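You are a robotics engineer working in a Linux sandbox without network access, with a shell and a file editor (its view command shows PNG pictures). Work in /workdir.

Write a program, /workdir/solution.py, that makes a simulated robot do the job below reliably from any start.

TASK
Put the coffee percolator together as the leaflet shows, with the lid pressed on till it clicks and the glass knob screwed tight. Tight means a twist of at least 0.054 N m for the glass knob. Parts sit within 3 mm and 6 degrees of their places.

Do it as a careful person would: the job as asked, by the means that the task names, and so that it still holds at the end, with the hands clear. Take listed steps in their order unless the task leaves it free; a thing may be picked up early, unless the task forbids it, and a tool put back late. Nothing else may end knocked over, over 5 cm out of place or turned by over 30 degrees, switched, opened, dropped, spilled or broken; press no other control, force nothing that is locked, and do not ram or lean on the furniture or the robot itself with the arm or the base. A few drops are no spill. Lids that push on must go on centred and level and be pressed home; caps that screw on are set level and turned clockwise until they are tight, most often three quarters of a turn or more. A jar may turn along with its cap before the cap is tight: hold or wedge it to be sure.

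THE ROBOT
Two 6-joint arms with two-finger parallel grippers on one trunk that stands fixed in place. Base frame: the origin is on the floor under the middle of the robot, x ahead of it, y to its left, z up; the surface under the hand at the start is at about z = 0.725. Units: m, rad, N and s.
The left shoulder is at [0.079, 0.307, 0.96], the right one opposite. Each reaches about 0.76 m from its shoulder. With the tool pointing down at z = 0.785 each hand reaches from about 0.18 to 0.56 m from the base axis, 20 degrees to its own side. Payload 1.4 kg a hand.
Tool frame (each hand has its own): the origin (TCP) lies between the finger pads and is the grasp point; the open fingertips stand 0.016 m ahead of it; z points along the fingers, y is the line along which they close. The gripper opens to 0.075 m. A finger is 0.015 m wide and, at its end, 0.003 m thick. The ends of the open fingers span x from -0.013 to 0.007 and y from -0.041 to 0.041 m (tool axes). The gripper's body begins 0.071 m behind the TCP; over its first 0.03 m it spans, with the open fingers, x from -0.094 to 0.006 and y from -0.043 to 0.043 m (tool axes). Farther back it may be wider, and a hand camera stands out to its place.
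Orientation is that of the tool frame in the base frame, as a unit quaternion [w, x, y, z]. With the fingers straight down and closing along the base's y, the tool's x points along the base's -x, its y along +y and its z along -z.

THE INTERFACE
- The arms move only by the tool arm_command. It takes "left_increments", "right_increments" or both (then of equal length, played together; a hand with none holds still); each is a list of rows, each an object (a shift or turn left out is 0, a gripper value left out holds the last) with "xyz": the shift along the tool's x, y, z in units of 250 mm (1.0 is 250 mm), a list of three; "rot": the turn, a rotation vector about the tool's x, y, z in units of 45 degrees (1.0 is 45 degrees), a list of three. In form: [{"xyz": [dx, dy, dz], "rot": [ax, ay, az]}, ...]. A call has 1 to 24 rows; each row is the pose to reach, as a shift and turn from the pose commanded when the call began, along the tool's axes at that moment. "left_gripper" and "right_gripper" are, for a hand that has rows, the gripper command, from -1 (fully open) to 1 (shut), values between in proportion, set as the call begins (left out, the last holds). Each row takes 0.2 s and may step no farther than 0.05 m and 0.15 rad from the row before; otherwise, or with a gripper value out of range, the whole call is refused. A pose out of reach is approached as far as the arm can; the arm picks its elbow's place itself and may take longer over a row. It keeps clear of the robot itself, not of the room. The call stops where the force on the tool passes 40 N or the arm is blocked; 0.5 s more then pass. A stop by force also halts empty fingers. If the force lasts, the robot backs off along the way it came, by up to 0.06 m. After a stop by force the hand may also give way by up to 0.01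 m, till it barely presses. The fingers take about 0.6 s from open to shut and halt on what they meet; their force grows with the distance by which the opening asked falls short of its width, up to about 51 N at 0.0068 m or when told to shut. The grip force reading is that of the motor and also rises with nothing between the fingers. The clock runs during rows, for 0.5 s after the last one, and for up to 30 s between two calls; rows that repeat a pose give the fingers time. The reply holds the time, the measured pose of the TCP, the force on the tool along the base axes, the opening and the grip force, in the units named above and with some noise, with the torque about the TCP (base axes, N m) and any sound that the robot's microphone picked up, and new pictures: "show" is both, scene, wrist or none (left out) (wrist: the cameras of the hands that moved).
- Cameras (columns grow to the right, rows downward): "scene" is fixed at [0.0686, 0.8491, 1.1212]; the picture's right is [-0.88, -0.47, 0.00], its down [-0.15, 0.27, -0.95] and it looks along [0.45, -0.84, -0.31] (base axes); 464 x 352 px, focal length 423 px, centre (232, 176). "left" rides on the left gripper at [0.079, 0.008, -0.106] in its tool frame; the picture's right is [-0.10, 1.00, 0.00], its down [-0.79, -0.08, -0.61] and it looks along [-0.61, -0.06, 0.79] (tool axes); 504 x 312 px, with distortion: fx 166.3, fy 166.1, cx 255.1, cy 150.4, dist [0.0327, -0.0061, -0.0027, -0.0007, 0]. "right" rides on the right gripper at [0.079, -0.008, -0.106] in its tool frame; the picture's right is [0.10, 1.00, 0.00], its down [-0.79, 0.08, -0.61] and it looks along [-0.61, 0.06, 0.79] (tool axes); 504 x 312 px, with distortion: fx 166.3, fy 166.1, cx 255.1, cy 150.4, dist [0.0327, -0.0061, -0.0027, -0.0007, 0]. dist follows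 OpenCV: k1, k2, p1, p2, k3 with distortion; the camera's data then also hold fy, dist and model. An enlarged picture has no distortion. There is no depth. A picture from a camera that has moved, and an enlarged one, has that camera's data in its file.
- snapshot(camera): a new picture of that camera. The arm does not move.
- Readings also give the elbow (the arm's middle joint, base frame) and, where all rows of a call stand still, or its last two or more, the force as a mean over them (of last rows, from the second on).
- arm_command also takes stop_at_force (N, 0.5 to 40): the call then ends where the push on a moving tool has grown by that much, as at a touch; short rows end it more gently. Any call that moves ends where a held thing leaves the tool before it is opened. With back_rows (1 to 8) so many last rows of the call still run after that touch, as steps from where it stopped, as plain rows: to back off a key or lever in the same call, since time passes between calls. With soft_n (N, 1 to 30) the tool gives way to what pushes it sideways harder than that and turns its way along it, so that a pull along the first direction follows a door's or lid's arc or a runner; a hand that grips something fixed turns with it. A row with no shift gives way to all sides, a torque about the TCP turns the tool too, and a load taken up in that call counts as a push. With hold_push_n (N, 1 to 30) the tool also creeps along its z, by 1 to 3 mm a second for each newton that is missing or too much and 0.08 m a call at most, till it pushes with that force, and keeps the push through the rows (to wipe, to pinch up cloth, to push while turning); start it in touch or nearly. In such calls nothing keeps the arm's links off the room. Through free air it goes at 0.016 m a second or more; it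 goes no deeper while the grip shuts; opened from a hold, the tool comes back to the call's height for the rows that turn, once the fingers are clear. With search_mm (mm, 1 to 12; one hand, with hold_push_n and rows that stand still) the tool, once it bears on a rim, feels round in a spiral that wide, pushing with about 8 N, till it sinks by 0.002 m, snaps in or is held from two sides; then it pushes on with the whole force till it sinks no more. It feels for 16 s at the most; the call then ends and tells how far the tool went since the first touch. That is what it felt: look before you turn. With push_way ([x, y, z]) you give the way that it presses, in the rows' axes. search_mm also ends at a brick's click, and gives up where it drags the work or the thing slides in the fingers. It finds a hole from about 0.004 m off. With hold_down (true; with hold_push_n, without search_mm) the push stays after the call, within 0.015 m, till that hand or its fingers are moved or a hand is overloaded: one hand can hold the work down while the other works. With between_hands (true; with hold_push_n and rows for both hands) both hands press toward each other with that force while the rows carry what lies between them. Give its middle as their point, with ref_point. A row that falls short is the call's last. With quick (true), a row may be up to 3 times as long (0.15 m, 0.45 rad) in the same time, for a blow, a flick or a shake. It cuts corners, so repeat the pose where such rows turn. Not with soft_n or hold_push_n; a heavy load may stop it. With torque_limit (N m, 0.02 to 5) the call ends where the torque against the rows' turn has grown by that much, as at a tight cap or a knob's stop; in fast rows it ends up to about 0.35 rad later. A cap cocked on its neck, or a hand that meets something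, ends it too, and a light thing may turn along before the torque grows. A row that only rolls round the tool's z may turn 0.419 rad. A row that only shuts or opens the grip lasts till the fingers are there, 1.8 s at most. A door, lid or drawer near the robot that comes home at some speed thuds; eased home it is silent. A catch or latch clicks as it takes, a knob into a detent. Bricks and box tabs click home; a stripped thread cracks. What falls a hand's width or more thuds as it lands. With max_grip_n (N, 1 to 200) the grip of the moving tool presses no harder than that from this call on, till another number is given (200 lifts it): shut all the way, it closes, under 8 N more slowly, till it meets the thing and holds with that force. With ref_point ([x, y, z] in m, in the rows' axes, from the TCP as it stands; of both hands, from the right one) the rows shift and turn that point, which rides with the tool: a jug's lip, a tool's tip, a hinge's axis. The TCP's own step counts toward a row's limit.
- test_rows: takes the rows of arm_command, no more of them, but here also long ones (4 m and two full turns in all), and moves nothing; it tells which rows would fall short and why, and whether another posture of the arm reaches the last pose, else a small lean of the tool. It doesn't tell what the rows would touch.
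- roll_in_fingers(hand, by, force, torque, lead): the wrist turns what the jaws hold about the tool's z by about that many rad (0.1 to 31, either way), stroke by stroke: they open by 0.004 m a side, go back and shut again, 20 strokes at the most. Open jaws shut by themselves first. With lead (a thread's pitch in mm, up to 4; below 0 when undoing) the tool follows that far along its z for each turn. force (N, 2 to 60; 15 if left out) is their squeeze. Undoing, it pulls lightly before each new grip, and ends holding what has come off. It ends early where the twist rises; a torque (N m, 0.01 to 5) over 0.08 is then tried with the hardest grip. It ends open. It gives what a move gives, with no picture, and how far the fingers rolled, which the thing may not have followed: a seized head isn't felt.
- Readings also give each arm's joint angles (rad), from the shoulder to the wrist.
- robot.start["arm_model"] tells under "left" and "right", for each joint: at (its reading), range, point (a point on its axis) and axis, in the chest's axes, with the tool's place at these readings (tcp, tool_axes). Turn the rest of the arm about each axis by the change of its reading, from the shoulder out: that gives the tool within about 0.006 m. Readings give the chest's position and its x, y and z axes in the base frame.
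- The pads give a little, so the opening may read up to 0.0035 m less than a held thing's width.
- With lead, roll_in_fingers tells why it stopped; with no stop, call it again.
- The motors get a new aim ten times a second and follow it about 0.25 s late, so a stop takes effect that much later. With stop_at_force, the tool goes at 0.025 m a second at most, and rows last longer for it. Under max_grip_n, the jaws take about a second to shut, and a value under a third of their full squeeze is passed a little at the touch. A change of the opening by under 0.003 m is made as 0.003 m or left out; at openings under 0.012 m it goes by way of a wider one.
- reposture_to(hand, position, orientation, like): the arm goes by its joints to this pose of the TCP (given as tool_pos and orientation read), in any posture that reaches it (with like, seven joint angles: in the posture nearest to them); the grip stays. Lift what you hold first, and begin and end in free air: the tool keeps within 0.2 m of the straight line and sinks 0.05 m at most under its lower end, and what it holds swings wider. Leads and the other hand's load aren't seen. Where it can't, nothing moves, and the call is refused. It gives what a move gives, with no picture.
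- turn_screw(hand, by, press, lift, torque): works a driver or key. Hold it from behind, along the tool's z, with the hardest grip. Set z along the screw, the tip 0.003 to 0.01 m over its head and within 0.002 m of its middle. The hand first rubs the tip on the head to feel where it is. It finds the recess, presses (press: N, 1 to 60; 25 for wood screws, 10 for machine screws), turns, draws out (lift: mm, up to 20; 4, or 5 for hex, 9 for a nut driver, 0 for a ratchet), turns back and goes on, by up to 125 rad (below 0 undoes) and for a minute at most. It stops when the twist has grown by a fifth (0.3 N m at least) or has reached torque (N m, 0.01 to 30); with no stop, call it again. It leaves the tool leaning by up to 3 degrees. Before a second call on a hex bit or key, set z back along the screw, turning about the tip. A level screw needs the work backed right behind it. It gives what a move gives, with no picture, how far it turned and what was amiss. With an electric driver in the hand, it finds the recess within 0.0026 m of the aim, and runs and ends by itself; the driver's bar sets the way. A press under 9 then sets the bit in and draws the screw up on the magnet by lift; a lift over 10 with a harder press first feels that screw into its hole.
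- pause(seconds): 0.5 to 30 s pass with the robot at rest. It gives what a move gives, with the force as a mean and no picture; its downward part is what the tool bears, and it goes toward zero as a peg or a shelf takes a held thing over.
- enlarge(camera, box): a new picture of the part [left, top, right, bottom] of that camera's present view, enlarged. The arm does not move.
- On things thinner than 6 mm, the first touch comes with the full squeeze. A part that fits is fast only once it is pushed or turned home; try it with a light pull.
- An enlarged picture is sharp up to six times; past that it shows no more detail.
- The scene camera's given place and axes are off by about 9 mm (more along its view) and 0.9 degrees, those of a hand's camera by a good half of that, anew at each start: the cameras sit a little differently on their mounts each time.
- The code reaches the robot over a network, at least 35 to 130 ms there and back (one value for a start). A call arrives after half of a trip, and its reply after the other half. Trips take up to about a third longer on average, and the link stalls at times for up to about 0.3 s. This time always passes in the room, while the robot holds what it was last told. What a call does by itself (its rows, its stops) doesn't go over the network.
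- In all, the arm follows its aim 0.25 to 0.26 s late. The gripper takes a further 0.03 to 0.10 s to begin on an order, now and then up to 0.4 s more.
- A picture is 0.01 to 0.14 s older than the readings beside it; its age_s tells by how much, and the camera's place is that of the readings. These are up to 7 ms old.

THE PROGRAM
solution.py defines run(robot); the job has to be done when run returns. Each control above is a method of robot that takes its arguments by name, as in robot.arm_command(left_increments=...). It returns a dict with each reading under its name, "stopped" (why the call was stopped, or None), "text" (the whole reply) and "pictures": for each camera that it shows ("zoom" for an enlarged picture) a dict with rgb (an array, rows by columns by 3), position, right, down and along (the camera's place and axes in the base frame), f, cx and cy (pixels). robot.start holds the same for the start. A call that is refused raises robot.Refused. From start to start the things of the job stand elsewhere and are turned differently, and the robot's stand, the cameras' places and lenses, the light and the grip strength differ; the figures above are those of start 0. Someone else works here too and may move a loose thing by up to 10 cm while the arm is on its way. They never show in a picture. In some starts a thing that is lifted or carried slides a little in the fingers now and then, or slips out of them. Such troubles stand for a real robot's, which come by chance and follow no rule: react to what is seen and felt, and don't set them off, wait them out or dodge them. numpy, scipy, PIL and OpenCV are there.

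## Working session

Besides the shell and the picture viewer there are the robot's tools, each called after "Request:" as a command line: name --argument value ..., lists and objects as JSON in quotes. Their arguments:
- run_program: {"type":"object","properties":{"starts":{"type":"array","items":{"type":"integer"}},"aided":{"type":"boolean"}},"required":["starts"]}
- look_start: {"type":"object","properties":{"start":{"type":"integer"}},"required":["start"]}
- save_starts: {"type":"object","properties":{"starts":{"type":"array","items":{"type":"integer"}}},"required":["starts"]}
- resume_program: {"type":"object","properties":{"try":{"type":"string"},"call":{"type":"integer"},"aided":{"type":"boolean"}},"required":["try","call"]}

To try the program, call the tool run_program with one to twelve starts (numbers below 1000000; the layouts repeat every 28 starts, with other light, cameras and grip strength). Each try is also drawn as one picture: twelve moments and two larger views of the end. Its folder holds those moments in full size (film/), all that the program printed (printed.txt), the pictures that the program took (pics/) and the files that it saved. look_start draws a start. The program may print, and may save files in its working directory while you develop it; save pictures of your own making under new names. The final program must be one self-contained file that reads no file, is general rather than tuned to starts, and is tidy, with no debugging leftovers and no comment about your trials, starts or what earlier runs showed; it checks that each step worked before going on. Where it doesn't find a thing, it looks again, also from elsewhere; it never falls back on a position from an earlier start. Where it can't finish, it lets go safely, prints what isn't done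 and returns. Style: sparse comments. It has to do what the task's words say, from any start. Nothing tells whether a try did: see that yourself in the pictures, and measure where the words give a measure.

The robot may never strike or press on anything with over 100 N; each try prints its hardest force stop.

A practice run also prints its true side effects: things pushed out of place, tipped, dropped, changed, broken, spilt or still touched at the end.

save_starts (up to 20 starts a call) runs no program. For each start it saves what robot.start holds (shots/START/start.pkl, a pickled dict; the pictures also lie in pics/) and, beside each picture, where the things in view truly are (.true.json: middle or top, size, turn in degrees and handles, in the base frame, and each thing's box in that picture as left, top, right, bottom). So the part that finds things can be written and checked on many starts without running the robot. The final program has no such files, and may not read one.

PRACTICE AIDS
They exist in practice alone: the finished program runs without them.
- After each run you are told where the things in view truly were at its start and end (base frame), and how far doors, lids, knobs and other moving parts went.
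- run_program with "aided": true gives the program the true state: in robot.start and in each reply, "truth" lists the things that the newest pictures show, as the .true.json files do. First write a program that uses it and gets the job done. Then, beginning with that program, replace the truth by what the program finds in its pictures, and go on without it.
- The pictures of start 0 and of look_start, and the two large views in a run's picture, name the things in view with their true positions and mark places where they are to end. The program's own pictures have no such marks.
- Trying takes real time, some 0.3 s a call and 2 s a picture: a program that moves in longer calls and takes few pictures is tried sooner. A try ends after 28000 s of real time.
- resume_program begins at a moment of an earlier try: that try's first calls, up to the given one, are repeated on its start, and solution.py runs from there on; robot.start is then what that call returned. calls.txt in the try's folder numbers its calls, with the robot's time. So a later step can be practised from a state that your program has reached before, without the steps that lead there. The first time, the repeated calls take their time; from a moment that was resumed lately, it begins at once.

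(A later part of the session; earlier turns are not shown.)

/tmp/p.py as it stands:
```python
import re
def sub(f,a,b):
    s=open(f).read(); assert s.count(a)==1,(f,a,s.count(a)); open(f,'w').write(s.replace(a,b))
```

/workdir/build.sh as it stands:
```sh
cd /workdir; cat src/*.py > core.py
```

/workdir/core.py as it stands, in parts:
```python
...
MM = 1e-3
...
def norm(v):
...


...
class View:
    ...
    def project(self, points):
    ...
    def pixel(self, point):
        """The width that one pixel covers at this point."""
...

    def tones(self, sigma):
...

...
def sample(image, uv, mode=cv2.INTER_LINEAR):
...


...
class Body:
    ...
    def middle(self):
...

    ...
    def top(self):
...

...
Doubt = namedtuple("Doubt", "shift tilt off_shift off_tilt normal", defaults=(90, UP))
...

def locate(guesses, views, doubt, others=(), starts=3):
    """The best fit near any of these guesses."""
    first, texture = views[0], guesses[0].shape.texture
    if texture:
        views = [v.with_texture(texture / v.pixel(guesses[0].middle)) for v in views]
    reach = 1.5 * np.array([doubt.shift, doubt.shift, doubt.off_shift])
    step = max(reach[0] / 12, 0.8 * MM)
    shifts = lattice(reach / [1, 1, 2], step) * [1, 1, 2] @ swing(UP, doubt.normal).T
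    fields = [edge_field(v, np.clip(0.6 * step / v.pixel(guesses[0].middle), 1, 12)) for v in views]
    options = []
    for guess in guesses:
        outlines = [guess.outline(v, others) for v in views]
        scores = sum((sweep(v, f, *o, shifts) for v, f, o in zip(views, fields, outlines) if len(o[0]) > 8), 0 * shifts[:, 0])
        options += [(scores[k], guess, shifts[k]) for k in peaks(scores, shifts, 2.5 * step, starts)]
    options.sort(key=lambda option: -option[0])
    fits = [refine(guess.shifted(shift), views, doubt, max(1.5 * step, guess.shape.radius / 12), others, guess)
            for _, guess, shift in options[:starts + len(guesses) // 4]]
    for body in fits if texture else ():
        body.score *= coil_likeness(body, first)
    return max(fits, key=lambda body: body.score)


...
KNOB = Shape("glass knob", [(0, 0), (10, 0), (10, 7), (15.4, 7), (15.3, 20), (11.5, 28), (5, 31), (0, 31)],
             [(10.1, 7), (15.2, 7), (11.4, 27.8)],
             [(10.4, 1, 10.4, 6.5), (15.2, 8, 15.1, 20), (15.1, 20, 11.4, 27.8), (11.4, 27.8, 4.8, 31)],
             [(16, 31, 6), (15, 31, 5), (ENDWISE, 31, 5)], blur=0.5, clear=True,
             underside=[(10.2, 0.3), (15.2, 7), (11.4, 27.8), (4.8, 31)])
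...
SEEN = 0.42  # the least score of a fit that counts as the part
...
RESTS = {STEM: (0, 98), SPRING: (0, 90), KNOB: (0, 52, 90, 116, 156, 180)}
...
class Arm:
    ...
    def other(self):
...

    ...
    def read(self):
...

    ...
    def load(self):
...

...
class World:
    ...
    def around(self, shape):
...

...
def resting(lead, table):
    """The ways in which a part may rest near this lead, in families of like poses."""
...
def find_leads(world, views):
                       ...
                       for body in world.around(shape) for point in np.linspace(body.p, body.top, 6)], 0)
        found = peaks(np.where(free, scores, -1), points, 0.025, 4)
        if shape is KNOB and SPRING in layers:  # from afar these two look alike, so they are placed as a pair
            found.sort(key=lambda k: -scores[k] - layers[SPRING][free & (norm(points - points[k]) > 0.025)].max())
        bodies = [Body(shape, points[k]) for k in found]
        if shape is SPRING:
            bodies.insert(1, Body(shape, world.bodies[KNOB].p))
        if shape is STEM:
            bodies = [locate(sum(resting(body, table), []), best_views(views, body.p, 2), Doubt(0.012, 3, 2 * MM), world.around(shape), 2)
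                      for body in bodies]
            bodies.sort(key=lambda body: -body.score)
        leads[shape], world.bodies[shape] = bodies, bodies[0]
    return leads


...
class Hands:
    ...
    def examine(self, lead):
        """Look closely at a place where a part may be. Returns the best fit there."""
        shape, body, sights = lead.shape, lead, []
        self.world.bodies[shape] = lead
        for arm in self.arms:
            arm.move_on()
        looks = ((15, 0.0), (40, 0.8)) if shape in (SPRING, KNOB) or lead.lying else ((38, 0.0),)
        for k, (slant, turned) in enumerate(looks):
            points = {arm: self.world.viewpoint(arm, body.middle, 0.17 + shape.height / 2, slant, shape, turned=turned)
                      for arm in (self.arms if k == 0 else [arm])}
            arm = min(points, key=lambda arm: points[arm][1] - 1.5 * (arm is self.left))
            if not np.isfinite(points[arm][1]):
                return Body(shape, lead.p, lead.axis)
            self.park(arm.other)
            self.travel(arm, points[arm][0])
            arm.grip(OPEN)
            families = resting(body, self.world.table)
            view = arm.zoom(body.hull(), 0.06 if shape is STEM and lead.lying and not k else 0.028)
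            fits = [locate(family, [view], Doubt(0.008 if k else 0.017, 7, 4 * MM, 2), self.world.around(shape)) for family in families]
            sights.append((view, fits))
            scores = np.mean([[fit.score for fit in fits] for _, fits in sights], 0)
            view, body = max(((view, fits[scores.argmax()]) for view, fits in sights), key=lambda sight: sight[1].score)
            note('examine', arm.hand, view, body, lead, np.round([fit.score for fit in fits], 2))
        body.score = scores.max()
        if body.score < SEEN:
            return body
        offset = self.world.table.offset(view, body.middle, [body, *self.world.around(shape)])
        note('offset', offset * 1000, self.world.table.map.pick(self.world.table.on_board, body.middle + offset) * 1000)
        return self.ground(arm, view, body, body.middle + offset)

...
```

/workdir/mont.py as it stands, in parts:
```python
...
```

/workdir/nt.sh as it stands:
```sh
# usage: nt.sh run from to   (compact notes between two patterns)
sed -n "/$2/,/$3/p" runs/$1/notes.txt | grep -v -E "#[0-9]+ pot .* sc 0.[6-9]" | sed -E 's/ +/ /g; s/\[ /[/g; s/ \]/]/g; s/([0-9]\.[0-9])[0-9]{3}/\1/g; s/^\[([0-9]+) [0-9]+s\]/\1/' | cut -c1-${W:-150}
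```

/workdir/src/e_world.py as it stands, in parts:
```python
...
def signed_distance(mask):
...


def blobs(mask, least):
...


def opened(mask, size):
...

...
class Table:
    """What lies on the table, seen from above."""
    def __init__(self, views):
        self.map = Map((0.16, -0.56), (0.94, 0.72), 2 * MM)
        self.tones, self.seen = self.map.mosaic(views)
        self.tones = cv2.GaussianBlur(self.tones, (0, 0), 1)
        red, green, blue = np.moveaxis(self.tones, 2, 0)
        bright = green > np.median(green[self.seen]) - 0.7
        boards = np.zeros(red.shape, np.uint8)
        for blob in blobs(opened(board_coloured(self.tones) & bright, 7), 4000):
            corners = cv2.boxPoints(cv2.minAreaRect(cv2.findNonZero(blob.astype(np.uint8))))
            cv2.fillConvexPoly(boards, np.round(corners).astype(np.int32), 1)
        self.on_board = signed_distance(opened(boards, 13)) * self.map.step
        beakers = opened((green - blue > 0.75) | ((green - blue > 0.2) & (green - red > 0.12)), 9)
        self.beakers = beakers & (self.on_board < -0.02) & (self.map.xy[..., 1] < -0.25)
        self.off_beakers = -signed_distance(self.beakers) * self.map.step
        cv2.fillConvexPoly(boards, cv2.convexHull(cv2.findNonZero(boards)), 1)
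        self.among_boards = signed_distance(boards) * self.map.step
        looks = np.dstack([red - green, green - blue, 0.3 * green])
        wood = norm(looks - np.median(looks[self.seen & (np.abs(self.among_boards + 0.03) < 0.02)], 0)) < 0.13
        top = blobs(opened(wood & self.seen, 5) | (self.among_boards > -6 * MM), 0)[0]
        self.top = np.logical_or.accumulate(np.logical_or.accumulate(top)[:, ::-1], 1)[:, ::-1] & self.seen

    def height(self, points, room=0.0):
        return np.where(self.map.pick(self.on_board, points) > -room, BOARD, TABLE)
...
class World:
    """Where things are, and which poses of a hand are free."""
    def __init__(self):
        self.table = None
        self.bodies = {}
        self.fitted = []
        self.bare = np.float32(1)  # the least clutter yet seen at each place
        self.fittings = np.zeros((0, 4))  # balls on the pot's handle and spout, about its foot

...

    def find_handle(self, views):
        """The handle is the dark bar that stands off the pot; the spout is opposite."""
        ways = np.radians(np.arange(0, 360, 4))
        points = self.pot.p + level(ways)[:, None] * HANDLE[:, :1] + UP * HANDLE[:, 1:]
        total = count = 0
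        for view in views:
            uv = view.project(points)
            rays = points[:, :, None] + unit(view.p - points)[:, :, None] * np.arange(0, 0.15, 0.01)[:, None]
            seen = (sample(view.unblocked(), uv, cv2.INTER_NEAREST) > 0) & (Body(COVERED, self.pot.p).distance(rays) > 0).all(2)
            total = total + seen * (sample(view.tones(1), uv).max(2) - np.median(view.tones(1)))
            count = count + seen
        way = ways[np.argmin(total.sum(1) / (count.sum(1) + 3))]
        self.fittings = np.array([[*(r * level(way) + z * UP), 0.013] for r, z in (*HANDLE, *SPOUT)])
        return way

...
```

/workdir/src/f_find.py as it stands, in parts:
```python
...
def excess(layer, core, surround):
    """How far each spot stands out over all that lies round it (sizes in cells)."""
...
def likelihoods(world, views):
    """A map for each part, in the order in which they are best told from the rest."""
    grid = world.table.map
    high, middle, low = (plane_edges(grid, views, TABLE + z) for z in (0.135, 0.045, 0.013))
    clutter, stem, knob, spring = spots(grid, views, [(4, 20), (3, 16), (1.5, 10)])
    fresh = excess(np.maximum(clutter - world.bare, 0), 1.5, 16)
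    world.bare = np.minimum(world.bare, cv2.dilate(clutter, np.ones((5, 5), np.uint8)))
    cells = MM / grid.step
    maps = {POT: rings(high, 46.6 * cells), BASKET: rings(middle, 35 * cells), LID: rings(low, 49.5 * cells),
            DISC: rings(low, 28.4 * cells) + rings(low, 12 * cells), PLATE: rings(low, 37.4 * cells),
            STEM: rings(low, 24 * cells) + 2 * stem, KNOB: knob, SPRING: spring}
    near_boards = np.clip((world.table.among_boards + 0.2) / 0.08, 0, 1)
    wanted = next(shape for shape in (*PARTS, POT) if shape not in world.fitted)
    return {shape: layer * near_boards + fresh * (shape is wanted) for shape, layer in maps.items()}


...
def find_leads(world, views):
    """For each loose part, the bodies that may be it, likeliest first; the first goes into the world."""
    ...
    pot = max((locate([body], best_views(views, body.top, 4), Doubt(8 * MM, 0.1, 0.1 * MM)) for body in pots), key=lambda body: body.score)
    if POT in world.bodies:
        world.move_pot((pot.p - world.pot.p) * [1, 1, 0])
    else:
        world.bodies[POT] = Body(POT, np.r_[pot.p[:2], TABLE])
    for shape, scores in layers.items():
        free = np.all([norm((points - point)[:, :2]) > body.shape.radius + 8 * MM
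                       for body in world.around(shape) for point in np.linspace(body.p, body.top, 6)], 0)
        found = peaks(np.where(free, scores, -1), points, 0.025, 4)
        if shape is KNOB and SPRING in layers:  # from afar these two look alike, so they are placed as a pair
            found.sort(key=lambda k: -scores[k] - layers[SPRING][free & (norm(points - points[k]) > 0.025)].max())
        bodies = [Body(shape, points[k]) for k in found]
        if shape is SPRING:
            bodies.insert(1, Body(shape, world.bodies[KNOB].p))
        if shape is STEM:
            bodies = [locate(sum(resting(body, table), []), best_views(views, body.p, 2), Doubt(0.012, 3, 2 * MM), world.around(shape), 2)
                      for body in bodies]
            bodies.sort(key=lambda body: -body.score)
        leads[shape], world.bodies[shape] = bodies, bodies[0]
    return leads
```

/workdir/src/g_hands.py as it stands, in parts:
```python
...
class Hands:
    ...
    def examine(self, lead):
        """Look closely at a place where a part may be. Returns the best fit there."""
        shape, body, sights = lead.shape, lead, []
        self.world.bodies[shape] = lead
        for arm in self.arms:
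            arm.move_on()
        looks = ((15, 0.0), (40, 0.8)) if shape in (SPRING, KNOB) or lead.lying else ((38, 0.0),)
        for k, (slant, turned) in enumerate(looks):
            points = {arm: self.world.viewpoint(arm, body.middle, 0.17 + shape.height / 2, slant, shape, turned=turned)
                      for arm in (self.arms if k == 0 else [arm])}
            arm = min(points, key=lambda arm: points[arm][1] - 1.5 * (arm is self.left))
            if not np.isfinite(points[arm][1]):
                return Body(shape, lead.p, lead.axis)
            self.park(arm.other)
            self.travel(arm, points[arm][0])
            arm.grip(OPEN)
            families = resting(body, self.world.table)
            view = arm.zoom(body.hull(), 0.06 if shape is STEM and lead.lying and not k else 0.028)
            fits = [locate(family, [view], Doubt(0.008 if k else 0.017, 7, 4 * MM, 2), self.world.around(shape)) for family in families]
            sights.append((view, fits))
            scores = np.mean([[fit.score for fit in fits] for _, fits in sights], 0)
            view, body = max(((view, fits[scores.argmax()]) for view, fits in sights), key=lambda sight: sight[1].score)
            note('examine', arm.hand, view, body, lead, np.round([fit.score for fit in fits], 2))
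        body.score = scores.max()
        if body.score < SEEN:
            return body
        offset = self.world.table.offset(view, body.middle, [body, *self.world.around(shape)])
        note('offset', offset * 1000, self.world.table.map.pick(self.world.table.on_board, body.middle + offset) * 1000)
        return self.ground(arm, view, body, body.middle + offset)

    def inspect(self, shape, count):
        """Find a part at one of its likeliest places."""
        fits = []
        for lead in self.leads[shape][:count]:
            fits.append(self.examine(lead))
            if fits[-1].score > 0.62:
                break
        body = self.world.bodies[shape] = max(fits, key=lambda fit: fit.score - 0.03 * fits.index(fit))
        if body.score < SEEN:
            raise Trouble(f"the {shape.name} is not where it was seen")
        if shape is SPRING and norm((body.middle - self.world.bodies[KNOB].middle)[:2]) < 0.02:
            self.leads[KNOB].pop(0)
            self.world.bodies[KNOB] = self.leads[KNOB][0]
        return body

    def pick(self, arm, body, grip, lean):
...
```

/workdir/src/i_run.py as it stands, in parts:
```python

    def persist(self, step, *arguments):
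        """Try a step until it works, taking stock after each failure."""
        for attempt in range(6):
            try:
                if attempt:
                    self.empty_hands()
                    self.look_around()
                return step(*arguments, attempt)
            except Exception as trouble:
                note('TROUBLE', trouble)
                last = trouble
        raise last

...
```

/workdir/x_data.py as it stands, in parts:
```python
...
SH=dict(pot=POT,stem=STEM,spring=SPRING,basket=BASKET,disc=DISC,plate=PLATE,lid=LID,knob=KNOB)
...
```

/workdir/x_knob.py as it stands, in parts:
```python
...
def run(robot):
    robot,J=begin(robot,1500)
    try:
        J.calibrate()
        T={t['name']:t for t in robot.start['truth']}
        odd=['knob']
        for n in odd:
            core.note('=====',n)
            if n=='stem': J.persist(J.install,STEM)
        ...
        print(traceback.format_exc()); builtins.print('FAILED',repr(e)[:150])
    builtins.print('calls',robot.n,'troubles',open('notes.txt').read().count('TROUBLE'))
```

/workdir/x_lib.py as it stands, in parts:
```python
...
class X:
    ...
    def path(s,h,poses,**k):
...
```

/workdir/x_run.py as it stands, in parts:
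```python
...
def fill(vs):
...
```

View /tmp/m.jpg

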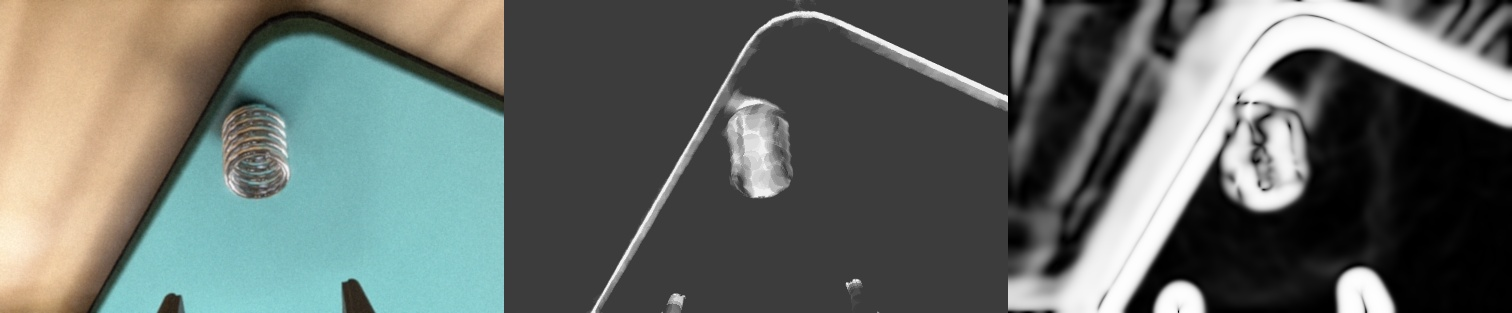

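```bash
cd /workdir; export OMP_NUM_THREADS=1; cp core.py /tmp/core_old.py; python3 - <<'E'
import sys; sys.path.insert(0,'/tmp')
from p import sub
sub('src/c1_fit.py',"def locate(guesses, views, doubt, others=(), starts=3):","def locate(guesses, views, doubt, others=()):")
sub('src/c1_fit.py',"""    options = []
    for guess in guesses:""","""    options, starts = [], 3 + int(doubt.shift / (5 * MM))
    for guess in guesses:""")
sub('src/c1_fit.py',"""0 * shifts[:, 0])
""","""0 * shifts[:, 0])
        if texture:
            pattern = views[0].tones(texture / first.pixel(guesses[0].middle))[..., 3]
            scores += sample(pattern, first.project(guess.middle + shifts[None]))[0]
""")
sub('src/f_find.py',"world.around(shape), 2)","world.around(shape))")
E
./build.sh; cat > x_g8.py <<'E'
from x_run import *
import sys
P=builtins.print
S=pickle.load(open('/tmp/springs.pkl','rb')); part=int(sys.argv[1])
class Tb:
    def __init__(s,h): s.h=h
    def height(s,p): return s.h
for i,(run,N,call,tag,hand,vs,b,g,others,T,h) in enumerate(S):
    if tag not in('examine','sight') or i%2!=part: continue
    vs=fill(vs); d=norm((g.middle-T['centre'])[:2])*1000
    if tag=='sight': r=locate([g],vs,Doubt(.018,7,.0065,2),others)
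    else: r=max((locate(f,vs,Doubt(.017,7,.004,2),others) for f in resting(g,Tb(h))),key=lambda b:b.score)
    P(run[1:3]+run[-2:],N,tag[:2],'T' if d<45 else 'F','%.2f %.2f'%(b.score,r.score),'%.0f'%(norm(r.middle-b.middle)*1000),'%.0f %.0f'%(b.tilt,r.tilt),T['tilt'],flush=True)
E
(timeout 550 python3 x_g8.py 0 > /tmp/g0 & timeout 550 python3 x_g8.py 1 > /tmp/g1; wait); cat /tmp/g0 /tmp/g1 | awk '$4=="T"{n++; if($6<0.6||$7>2) print} $4=="F"{m++; if($6>0.3) print} END{print n,m}'
```

```text
2729 34 si T 0.86 0.85 4 2 2 0
2729 38 ex T 0.80 0.86 3 2 6 0
2729 40 si T 0.86 0.92 9 1 2 0
2734 25 si T 0.80 0.83 10 90 91 90
2734 29 ex T 0.63 0.60 3 9 90 90
2734 31 si T 0.55 0.34 13 2 12 90
2734 129 ex T 0.65 0.58 2 89 89 90
2734 133 si T 0.60 0.18 3 88 88 90
2734 140 ex T 0.62 0.60 3 4 90 90
2734 145 ex T 0.59 0.54 2 4 90 90
2734 151 ex F 0.53 0.40 0 2 2 90
2735 25 ex T 0.80 0.80 3 1 6 0
2735 27 si T 0.83 0.85 3 2 3 0
2739 34 ex T 0.61 0.62 3 7 90 90
2740 43 si T 0.90 0.91 4 0 2 0
2931 29 si T 0.88 0.89 5 2 3 0
2933 23 si T 0.82 0.78 10 1 1 0
2934 22 ex F 0.39 0.49 9 2 2 90
2934 54 ex F 0.32 0.32 0 91 91 90
2934 65 si T 0.72 0.75 3 90 91 90
2934 71 si T 0.09 0.79 11 0 1 180
2936 25 ex F 0.34 0.34 0 89 89 0
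2936 39 ex F 0.43 0.43 0 91 91 0
2936 46 ex F 0.34 0.35 5 90 90 0
2936 63 si T 0.86 0.84 7 1 3 0
2938 20 ex T 0.81 0.83 4 1 89 0
2938 22 si T 0.85 0.87 8 2 2 0
2957 37 si T 0.86 0.88 5 1 2 0
2957 41 ex T 0.75 0.75 10 2 2 0
2957 43 si T 0.89 0.88 9 3 1 0
2967 30 si T 0.70 0.74 22 89 91 90
2967 34 ex T 0.69 0.63 3 91 90 90
2729 39 si T 0.84 0.85 3 1 5 0
2732 33 ex T 0.83 0.78 6 5 2 0
2734 28 ex T 0.63 0.60 3 9 90 90
2734 30 si T 0.54 0.34 4 2 9 90
2734 128 ex T 0.66 0.57 1 8 90 90
2734 152 ex F 0.56 0.41 9 4 3 90
2739 31 si T 0.62 0.63 6 89 89 90
2739 37 si T 0.84 0.86 10 90 91 90
2930 22 si T 0.87 0.87 4 1 1 0
2931 22 si T 0.63 0.66 6 1 2 0
2933 24 si T 0.89 0.86 8 1 1 0
2934 21 ex F 0.39 0.49 9 2 2 90
2934 53 ex F 0.32 0.32 0 91 91 90
2936 24 ex F 0.34 0.34 0 89 89 0
2936 45 ex F 0.34 0.35 5 90 90 0
2937 24 si T 0.85 0.87 4 1 2 0
2967 42 si T 0.58 0.58 0 89 89 90
131 80
```

```bash
cd /workdir; export OMP_NUM_THREADS=1; W=120 ./nt.sh 029_start34 "TRUTH stem" "xxx" | grep -v offset | cut -c1-110 | sed -n '1,200p' | grep -E "examine|TROUBLE|sight|plan|grip|put|press|held|felt" | tail -32; python3 mont.py /tmp/m.jpg 3 0.8 runs/029_start34/ov/021a* runs/029_start34/ov/053a* runs/027_start34/ov/133a* runs/027_start34/ov/152a* runs/029_start34/ov/065a* runs/029_start34/ov/067a*
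```

```text
252 TROUBLE the spring is not where it was seen
293 #51 examine right spring sc 0.00 d [28.7 17.5 2.1] da 89.8 tilt 89.8 [0. 0.]
296 #52 examine right spring sc 0.00 d [28.7 17.5 2.1] da 89.8 tilt 89.8 [0. 0.]
299 #53 examine right spring sc 0.32 d [21.8 23.5 -1.3] da 90.7 tilt 90.7 [0.25 0.32]
302 #54 examine right spring sc 0.32 d [21.8 23.5 -1.3] da 90.7 tilt 90.7 [0.3 0.29]
306 #55 examine left spring sc 0.03 d [-15.2 3.8 -1.4] da 90.2 tilt 90.2 [0.03 0.03]
309 #56 examine left spring sc 0.03 d [-15.2 3.8 -1.4] da 90.2 tilt 90.2 [0. 0.]
313 #57 examine right spring sc 0.00 d [-16. -2.3 0.2] da 91.3 tilt 91.3 [0. 0.]
313 TROUBLE the spring is not where it was seen
348 #59 examine right spring sc 0.11 d [-25. -1.3 0.3] da 89.6 tilt 89.6 [0.06 0.11]
351 #60 examine right spring sc 0.11 d [-25. -1.3 0.3] da 89.6 tilt 89.6 [0. 0.02]
354 #61 examine right spring sc 0.00 d [28.9 16. 2.3] da 89.8 tilt 89.8 [0. 0.]
357 #62 examine right spring sc 0.00 d [28.9 16. 2.3] da 89.8 tilt 89.8 [0. 0.]
362 #63 examine left spring sc 0.71 d [-2.3 -7.3 -1.4] da 89.3 tilt 89.3 [0.45 0.71]
365 #64 examine left spring sc 0.79 d [-3.9 -9.7 0.9] da 90.0 tilt 90.0 [0.51 0.79]
365 plan right 2 65 (array([0.368, -0.112, 0.733]), array([0., 0., 1.]))
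371 #65 sight right spring sc 0.72 d [-0. -2.2 -3.2] da 2.9 tilt 90.4
373 press 2 None [0.3 -0.1 0.7] [0.6, 0.0, 4.6] None
373 felt 1.9
377 #66 sight right spring sc 0.76 d [0.3 0.9 -0.6] da 0.9 tilt 90.5
384 gripped 14.2 [-3.6 2.8 0.5]
386 #67 held right spring sc 0.83 d [-0.4 -0.8 -0.4] da 0.0 tilt 88.2
388 #68 held right spring sc 0.88 d [-0. -0.2 -0.2] da 0.0 tilt 15.2
390 press 2 None [0.3 -0.1 0.7] [-9.7, -5.2, 15.6] None
391 press 2 None [0.3 -0.1 0.7] [-13.2, -6.5, 21.2] None
391 put down [1.3 0.1 -1.8]
398 #69 examine left spring sc 0.77 d [2.4 -17.3 -0.9] da 1.6 tilt 1.6 [0.77 0.63]
401 #70 examine left spring sc 0.77 d [2.4 -17.3 -0.9] da 1.6 tilt 1.6 [0.73 0.67]
401 plan left 0 20 None
404 #71 sight left spring sc 0.09 d [-0.9 -10.6 -0.9] da 0.5 tilt 0.5
404 TROUBLE the spring is not where it was seen
 self.pick(arm, body, grip, lean)
```

View /tmp/m.jpg

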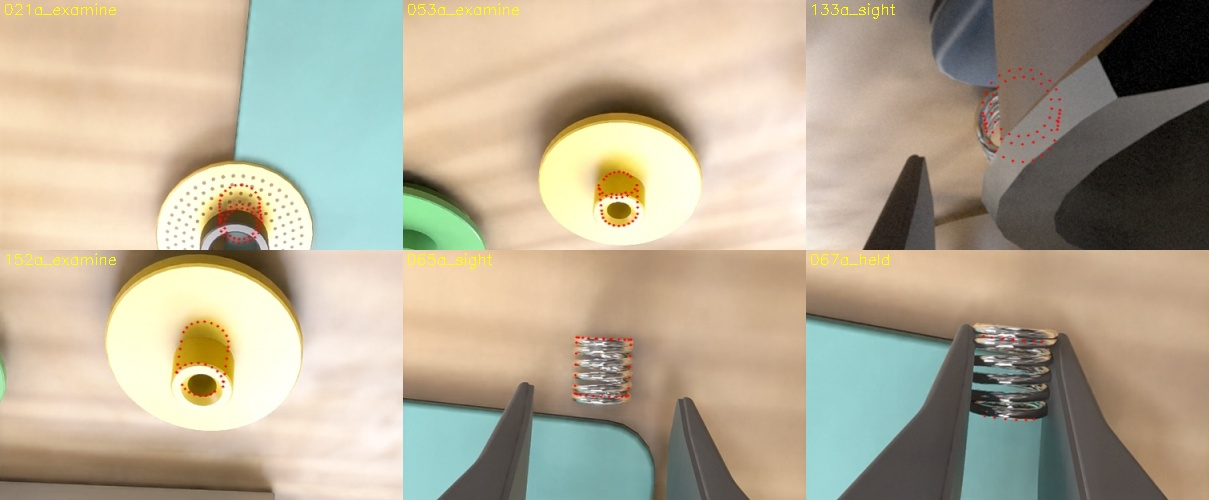

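```bash
cd /workdir; export OMP_NUM_THREADS=1; python3 - <<'E'
import sys; sys.path.insert(0,'/tmp')
from p import sub
sub('src/e_world.py',"""[:, ::-1] & self.seen
""","""[:, ::-1] & self.seen
        self.off_leaflet = -signed_distance(opened(~opened(wood, 9) & (self.among_boards < 0), 35)) * self.map.step
""")
E
./build.sh; cat > x_l6.py <<'E'
from x_run import *
import sys,glob
P=builtins.print
rows=[]
for f in sys.argv[1:]:
    V,T=pickle.load(open(f,'rb'))[:2]; t=Table(fill(V)); M=t.map
    im=np.clip((np.exp(t.tones)-20),0,255); im=(255*(im/255)**.7*(.4+.6*t.top[...,None])).astype(np.uint8)
    im[np.abs(t.off_leaflet)<.004]=(255,0,0)
    uv=lambda p:tuple(((np.array(p[:2])-M.low)/M.step).astype(int)[::-1].tolist())
    for n in('stem','knob','spring'):
        if NAMES[n] in T: cv2.circle(im,uv(T[NAMES[n]]['centre']),14,(0,255,0),2)
    im=np.ascontiguousarray(im[::-1,::-1,::-1]); cv2.putText(im,f[8:-4],(5,380),0,.8,(255,255,255),2)
    rows.append(cv2.resize(im,None,fx=.6,fy=.6,interpolation=cv2.INTER_AREA))
cv2.imwrite('/tmp/m.jpg',np.vstack([np.hstack(rows[k:k+4]) for k in range(0,len(rows),4)]))
E
timeout 500 python3 x_l6.py /tmp/sv_027_start{28,29,32,34,35,38,39,40}.pkl /tmp/sv_029_start{30,31,33,34,36,37,41,57}.pkl
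```

```text
(no output)
```

View /tmp/m.jpg

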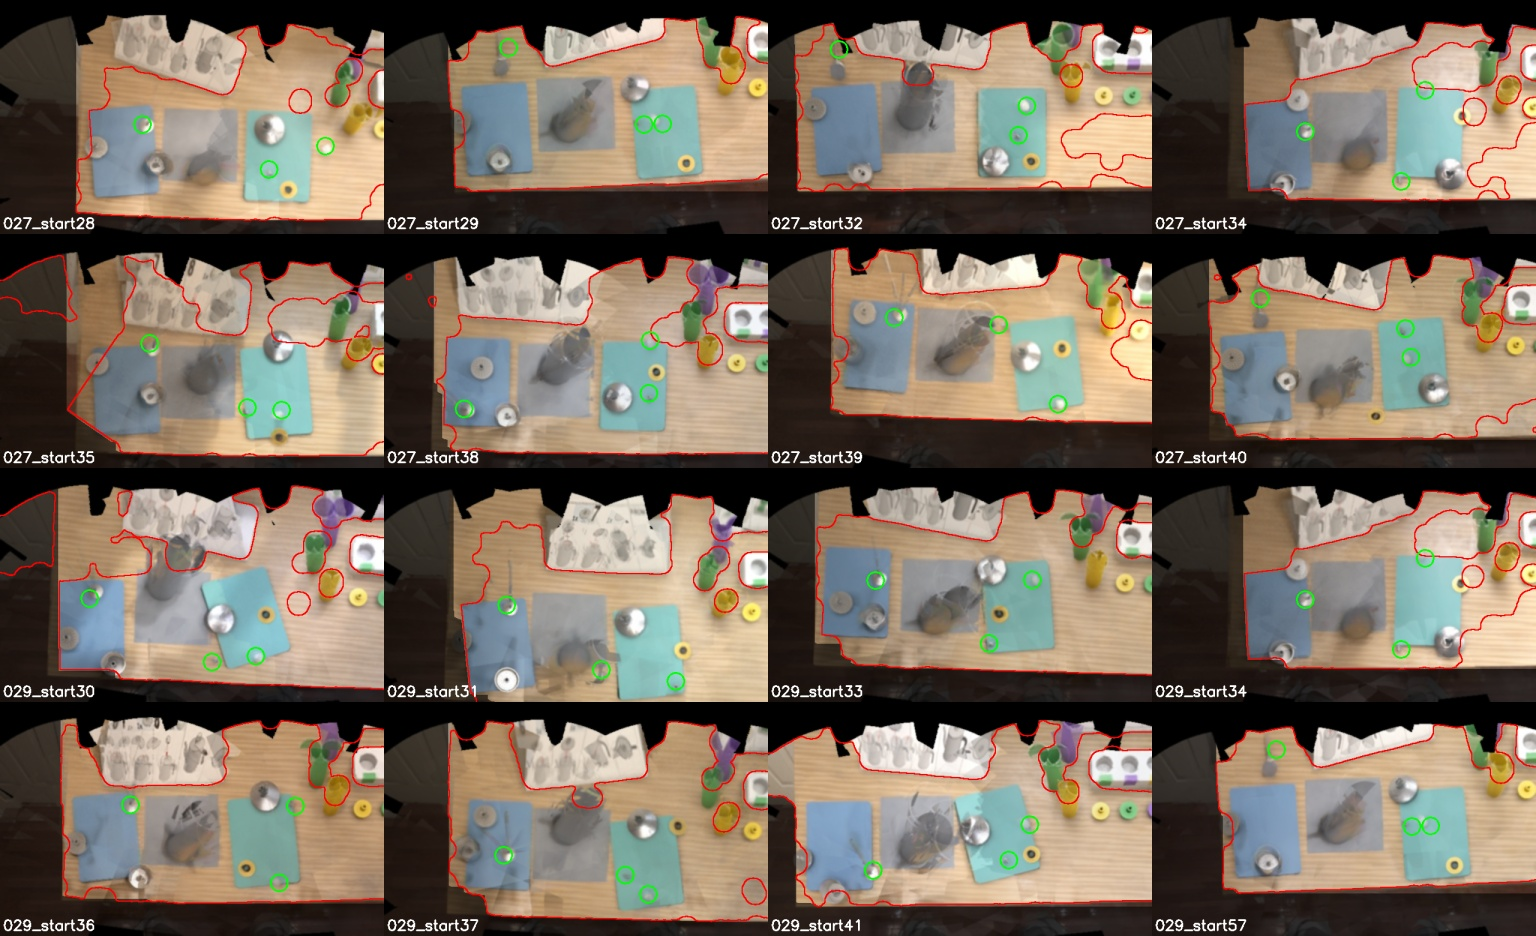

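```bash
cd /workdir; export OMP_NUM_THREADS=1; python3 - <<'E'
import sys; sys.path.insert(0,'/tmp')
from p import sub
sub('src/e_world.py',"""        wood = norm(looks - np.median(looks[self.seen & (np.abs(self.among_boards + 0.03) < 0.02)], 0)) < 0.13
        top = blobs(opened(wood & self.seen, 5) | (self.among_boards > -6 * MM), 0)[0]
""","""        unlike_wood = looks - np.median(looks[self.seen & (np.abs(self.among_boards + 0.03) < 0.02)], 0)
        top = blobs(opened((norm(unlike_wood) < 0.13) & self.seen, 5) | (self.among_boards > -6 * MM), 0)[0]
""")
sub('src/e_world.py',"""        self.off_leaflet = -signed_distance(opened(~opened(wood, 9) & (self.among_boards < 0), 35)) * self.map.step
""","""        pale = cv2.blur(unlike_wood[..., :2].sum(2), (9, 9)) < -0.12
        self.leaflet = opened(pale & bright & (self.among_boards < 0), 35)
""")
E
./build.sh; sed -i 's/np.abs(t.off_leaflet)<.004/np.abs(signed_distance(t.leaflet))<2/' x_l6.py; timeout 500 python3 x_l6.py /tmp/sv_027_start{28,29,32,34,35,38,39,40}.pkl /tmp/sv_029_start{30,31,33,34,36,37,41,57}.pkl
```

```text
(no output)
```

View /tmp/m.jpg

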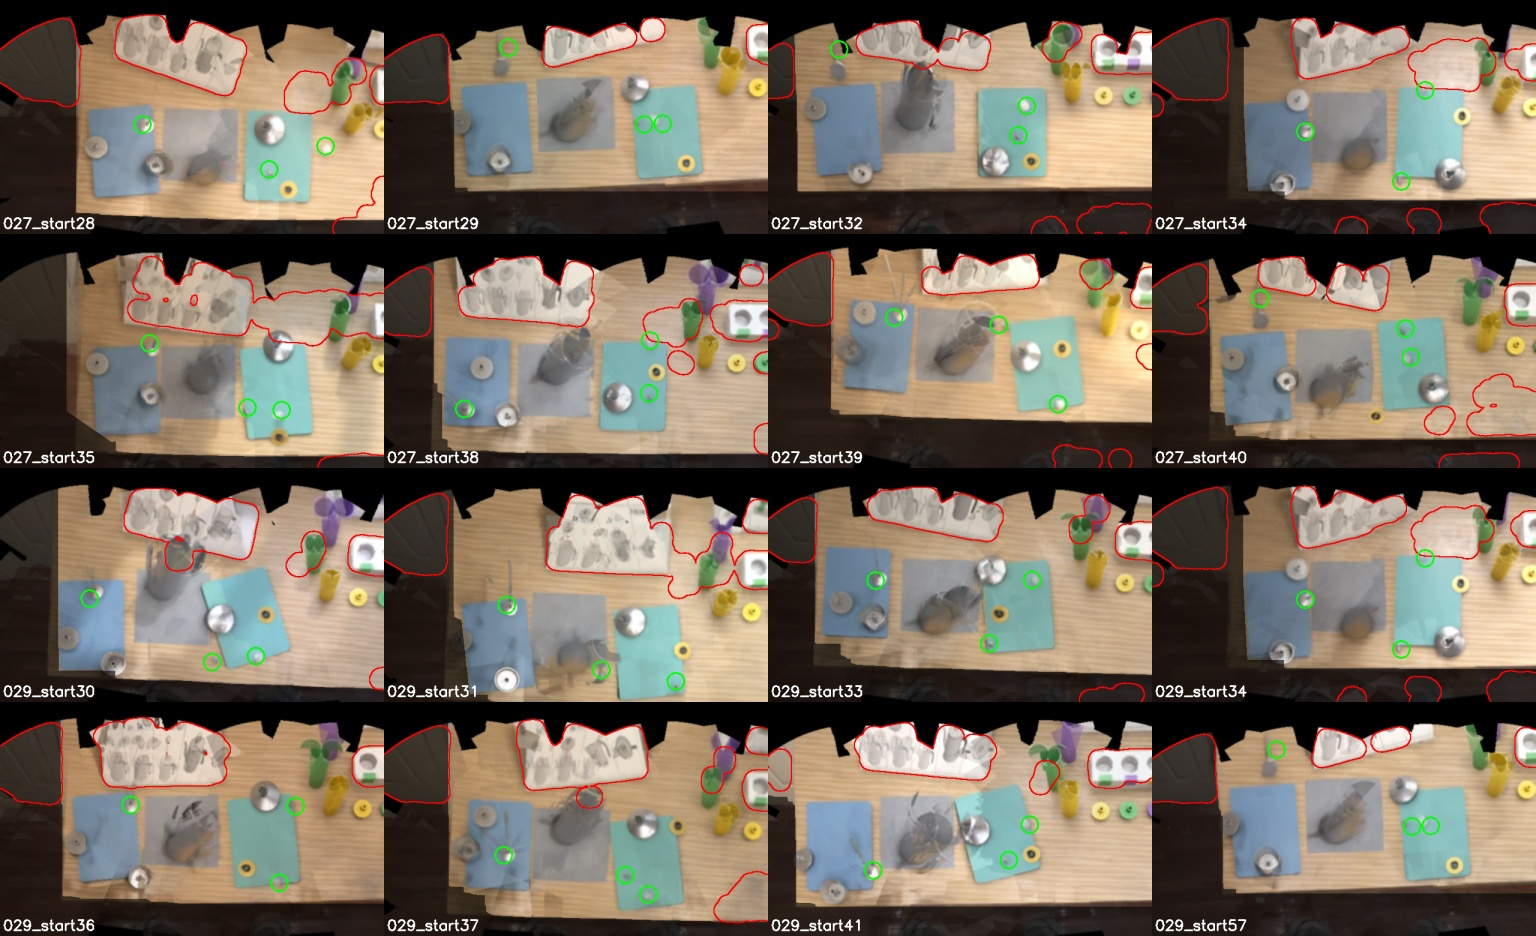

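```bash
cd /workdir; export OMP_NUM_THREADS=1; python3 - <<'E'
import sys; sys.path.insert(0,'/tmp')
from p import sub
sub('src/e_world.py',"(self.among_boards < 0), 35)","(self.among_boards < -0.02), 35)")
sub('src/e_world.py',"""        self.fittings = np.zeros""","""        self.missed = []  # where parts were looked for in vain
        self.fittings = np.zeros""")
sub('src/e_world.py',"""    def find_handle(self, views):""","""    def odds(self, shape):
        \"\"\"A map of how likely a place is for this part, whatever the pictures show there.\"\"\"
        table = self.table
        odds = np.interp(table.among_boards, [-0.26, -0.14, -0.04], [0.1, 0.6, 1]) * (1 - 0.7 * table.leaflet * (shape in RESTS))
        for lead in self.missed:
            odds[norm(table.map.xy - lead.middle[:2]) < 0.025] *= 0.6 if lead.shape is shape else 1
        return odds

    def find_handle(self, views):""")
sub('src/f_find.py',"""    near_boards = np.clip((world.table.among_boards + 0.2) / 0.08, 0, 1)
""","")
sub('src/f_find.py',"{shape: layer * near_boards + fresh * (shape is wanted) for","{shape: (layer + fresh * (shape is wanted)) * world.odds(shape) for")
sub('src/f_find.py',"fresh = excess(np.maximum(clutter - world.bare, 0), 1.5, 16)","fresh = np.maximum(excess(np.maximum(clutter - world.bare, 0), 1.5, 16) - 0.015, 0)")
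sub('src/f_find.py',"points, 0.025, 4)","points, 0.025, 6)")
sub('src/f_find.py',"bodies.sort(key=lambda body: -body.score)","bodies.sort(key=lambda body: -body.score * table.map.pick(world.odds(shape), body.p) ** 0.5)")
sub('src/g_hands.py',"""        body.score = scores.max()
        if body.score < SEEN:
            return body
""","""        body.score = scores.max()
        if any(norm((other.middle - body.middle)[:2]) < other.shape.radius for other in self.world.around(shape) if other.shape not in RESTS):
            body.score *= 0.7
        if body.score < SEEN:
            self.world.missed.append(lead)
            return body
""")
sub('src/g_hands.py',"""        for lead in self.leads[shape][:count]:
            fits.append(self.examine(lead))
            if fits[-1].score > 0.62:
                break
""","""        for lead in self.leads[shape][:count + 2 * (shape in RESTS)]:
            fits.append(self.examine(lead))
            if fits[-1].score > (0.55 if shape is KNOB else 0.62):
                break
""")
sub('src/i_run.py' if 'def persist' in open('src/i_run.py').read() else 'src/h_job.py',"for attempt in range(6):","for attempt in range(9):")
E
./build.sh; cat > x_l7.py <<'E'
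from x_run import *
import sys,glob
P=builtins.print
core.note=lambda *a:None
for f in sys.argv[1:]:
    d=pickle.load(open(f,'rb')); V,T=d[:2]; W=d[2] if len(d)>2 else World(); W.missed=[]; V=fill(V); W.table=Table(V); keep=[]
    lk=core.likelihoods
    def spy(*a):
        r=lk(*a); keep.append(r); return r
    core.likelihoods=spy; t=time.time(); L=find_leads(W,V); core.likelihoods=lk; M=W.table.map
    s=f[8:-4].replace('_start',':')
    for n in NAMES:
        if NAMES[n] in T and SH[n] in L:
            c=np.array(T[NAMES[n]]['centre']); rank=[k for k,b in enumerate(L[SH[n]]) if norm((b.middle-c)[:2])<.04]
            if rank[:1]!=[0] or n=='spring': s+=f' | {n} {rank[:1]} '+' '.join('%.0f'%(M.pick(keep[0][SH[n]],b.p)*1e3) for b in L[SH[n]][:4])
            if n=='stem': s+=' stem '+' '.join('%.2f'%b.score for b in L[SH[n]][:3])
    P(s,'%.0fs'%(time.time()-t),flush=True)
E
(timeout 570 python3 x_l7.py /tmp/lt_* > /tmp/g0 & timeout 570 python3 x_l7.py /tmp/sv_02[79]* > /tmp/g1; wait); cat /tmp/g0 /tmp/g1
```

```text
027:38_T112 | spring [0] 155 30 30 23 10s
027:38_T156 | spring [0] 166 28 31 24 9s
027:38_T206 | spring [0] 165 36 24 23 9s
027:38_T264 | spring [0] 155 33 27 24 9s
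027:38_T322 | spring [0] 161 24 33 25 9s
029:34_T108 | spring [0] 26 18 20 19 9s
029:34_T151 | spring [0] 28 13 23 18 9s
029:34_T208 | spring [0] 20 23 19 14 9s
029:34_T252 | spring [2] 18 13 18 17 9s
029:34_T313 | spring [0] 30 11 19 18 9s
029:36_T147 | spring [0] 34 64 28 22 9s
029:36_T185 | spring [3] 46 39 40 37 10s
029:36_T240 | spring [2] 40 61 38 29 9s
029:36_T298 | spring [0] 33 66 21 15 8s
029:36_T52 stem 0.77 0.47 0.46 | spring [2] 43 74 41 27 36s
029:37_T178 9s
029:67_T180 | spring [0] 40 66 13 9 9s
027:28 stem 0.75 0.50 0.45 | spring [0] 155 151 17 10 38s
027:29 stem 0.66 0.51 0.49 | spring [0] 100 71 16 14 36s
027:32 stem 0.68 0.52 0.47 | spring [0] 182 33 23 13 37s
027:34 stem 0.74 0.56 0.48 | spring [0] 28 26 20 14 34s
027:35 stem 0.81 0.49 0.48 | spring [0] 78 118 18 8 38s
027:38 stem 0.71 0.44 0.42 | spring [0] 175 35 15 10 37s
027:39 stem 0.61 0.44 0.43 | spring [0] 50 80 13 12 37s
027:40 stem 0.69 0.59 0.47 | spring [0] 164 83 25 24 31s
029:30 stem 0.75 0.48 0.44 | spring [0] 72 51 21 19 30s
029:31 stem 0.89 0.46 0.39 | spring [0] 71 18 13 10 35s
029:33 stem 0.81 0.48 0.43 | spring [0] 71 72 18 9 37s
029:34 stem 0.72 0.54 0.46 | spring [2] 19 26 19 14 36s
029:36 stem 0.61 0.49 0.45 | spring [3] 29 55 26 26 39s
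029:37 stem 0.72 0.49 0.48 | spring [0] 159 75 27 27 39s
029:38 stem 0.69 0.43 0.42 | spring [0] 167 34 16 12 39s
```

```bash
cd /workdir; python3 - <<'E'
import sys; sys.path.insert(0,'/tmp')
from p import sub
sub('src/g_hands.py',"""            self.world.missed.append(lead)
            return body
""","""            return body
""")
sub('src/g_hands.py',"""                break
        body = self.world.bodies[shape] = max(fits""","""                break
            self.world.missed.append(lead)
        body = self.world.bodies[shape] = max(fits""")
E
./build.sh; grep -H -E "TROUBLE" runs/02[2-9]*/notes.txt | grep -v "not where it was seen" | sed -E 's/runs.//; s/notes.txt//; s/ [0-9]+s\]/]/' | cut -c1-130; ls runs | tr '\n' ' '
```

```text
022_start2/:[147] TROUBLE the grip on the spring missed
022_start2/:[198] TROUBLE the grip on the spring missed
022_start2/:[553] TROUBLE stopped in row 6 (left hand): the held thing left the tool; the commanded pose is now the measured one
022_start2/:[636] TROUBLE the grip on the knob missed
022_start2/:[673] TROUBLE the grip on the knob missed
022_start2/:[712] TROUBLE the grip on the knob missed
022_start2/:[750] TROUBLE the grip on the knob missed
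022_start2/:[789] TROUBLE the grip on the knob missed
022_start2/:[828] TROUBLE the grip on the knob missed
022_start8/:[142] TROUBLE the grip on the spring missed
022_start8/:[190] TROUBLE the grip on the spring missed
022_start8/:[244] TROUBLE the grip on the spring missed
022_start8/:[294] TROUBLE the grip on the spring missed
022_start8/:[349] TROUBLE the grip on the spring missed
022_start8/:[397] TROUBLE the grip on the spring missed
022_start9/:[244] TROUBLE the spring is not to be seen in the pot
023_start11/:[45] TROUBLE no grip on the spring
023_start11/:[82] TROUBLE no grip on the spring
023_start11/:[119] TROUBLE no grip on the spring
023_start11/:[156] TROUBLE no grip on the spring
023_start11/:[193] TROUBLE no grip on the spring
023_start11/:[237] TROUBLE no grip on the spring
023_start3/:[58] TROUBLE no clear way for the hand
023_start3/:[61] TROUBLE there is no place for the glass knob
023_start3/:[64] TROUBLE there is no place for the glass knob
023_start3/:[67] TROUBLE there is no place for the glass knob
023_start3/:[69] TROUBLE there is no place for the glass knob
023_start3/:[71] TROUBLE there is no place for the glass knob
024_start0/:[467] TROUBLE stopped in row 1 (right hand): the force on the tool passed its limit at 42 N (the readings are from aft
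024_start0/:[550] TROUBLE the grip on the glass knob missed
024_start0/:[600] TROUBLE the grip on the glass knob missed
024_start0/:[651] TROUBLE the grip on the glass knob missed
024_start0/:[704] TROUBLE the grip on the glass knob missed
024_start0/:[754] TROUBLE the grip on the glass knob missed
024_start11/:[607] TROUBLE the grip on the glass knob missed
024_start11/:[665] TROUBLE the grip on the glass knob missed
024_start11/:[729] TROUBLE the grip on the glass knob missed
024_start11/:[791] TROUBLE the grip on the glass knob missed
024_start11/:[852] TROUBLE the grip on the glass knob missed
024_start11/:[922] TROUBLE the grip on the glass knob missed
024_start2/:[423] TROUBLE the grip on the glass knob missed
024_start3/:[301] TROUBLE no clear way for the hand
024_start3/:[666] TROUBLE no grip on the glass knob
027_start29/:[60] TROUBLE stopped in row 7 (left hand): the held thing left the tool; the commanded pose is now the measured one
027_start34/:[266] TROUBLE the spring does not go in
027_start34/:[340] TROUBLE stopped in row 4 (left hand): the force on the tool passed its limit at 49 N (the readings are from aft
027_start34/:[394] TROUBLE stopped in row 4 (left hand): the force on the tool passed its limit at 45 N (the readings are from aft
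027_start38/:[206] TROUBLE no grip on the spring
027_start38/:[264] TROUBLE no grip on the spring
029_start67/:[180] TROUBLE stopped in row 5 (left hand): the held thing left the tool; the commanded pose is now the measured one
002_start0 003_start0 004_start0 004_start2 004_start5 005_start0 006_start2 007_start1 007_start11 007_start12 007_start13 007_start28 007_start3 007_start30 007_start4 007_start6 007_start7 007_start8 007_start9 008_start6 008_start9 009_start29 009_start31 009_start33 009_start40 010_start5 010_start9 011_start5 011_start9 012_start5 012_start9 013_start5 013_start9 014_start5 014_start9 015_start5 015_start9 016_start5 017_start0 017_start12 017_start2 017_start5 017_start6 017_start9 018_start2 019_start2 019_start5 019_start7 019_start9 020_start7 020_start9 021_start7 022_start2 022_start5 022_start8 022_start9 023_start0 023_start1 023_start11 023_start12 023_start3 023_start4 023_start6 024_start0 024_start11 024_start2 024_start3 024_start8 024_start9 025_start0 025_start11 025_start2 025_start28 025_start3 025_start31 026_start2 026_start3 027_start28 027_start29 027_start32 027_start34 027_start35 027_start38 027_start39 027_start40 028_start5 029_start30 029_start31 029_start33 029_start34 029_start36 029_start37 029_start38 029_start41 029_start57 029_start67 
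```

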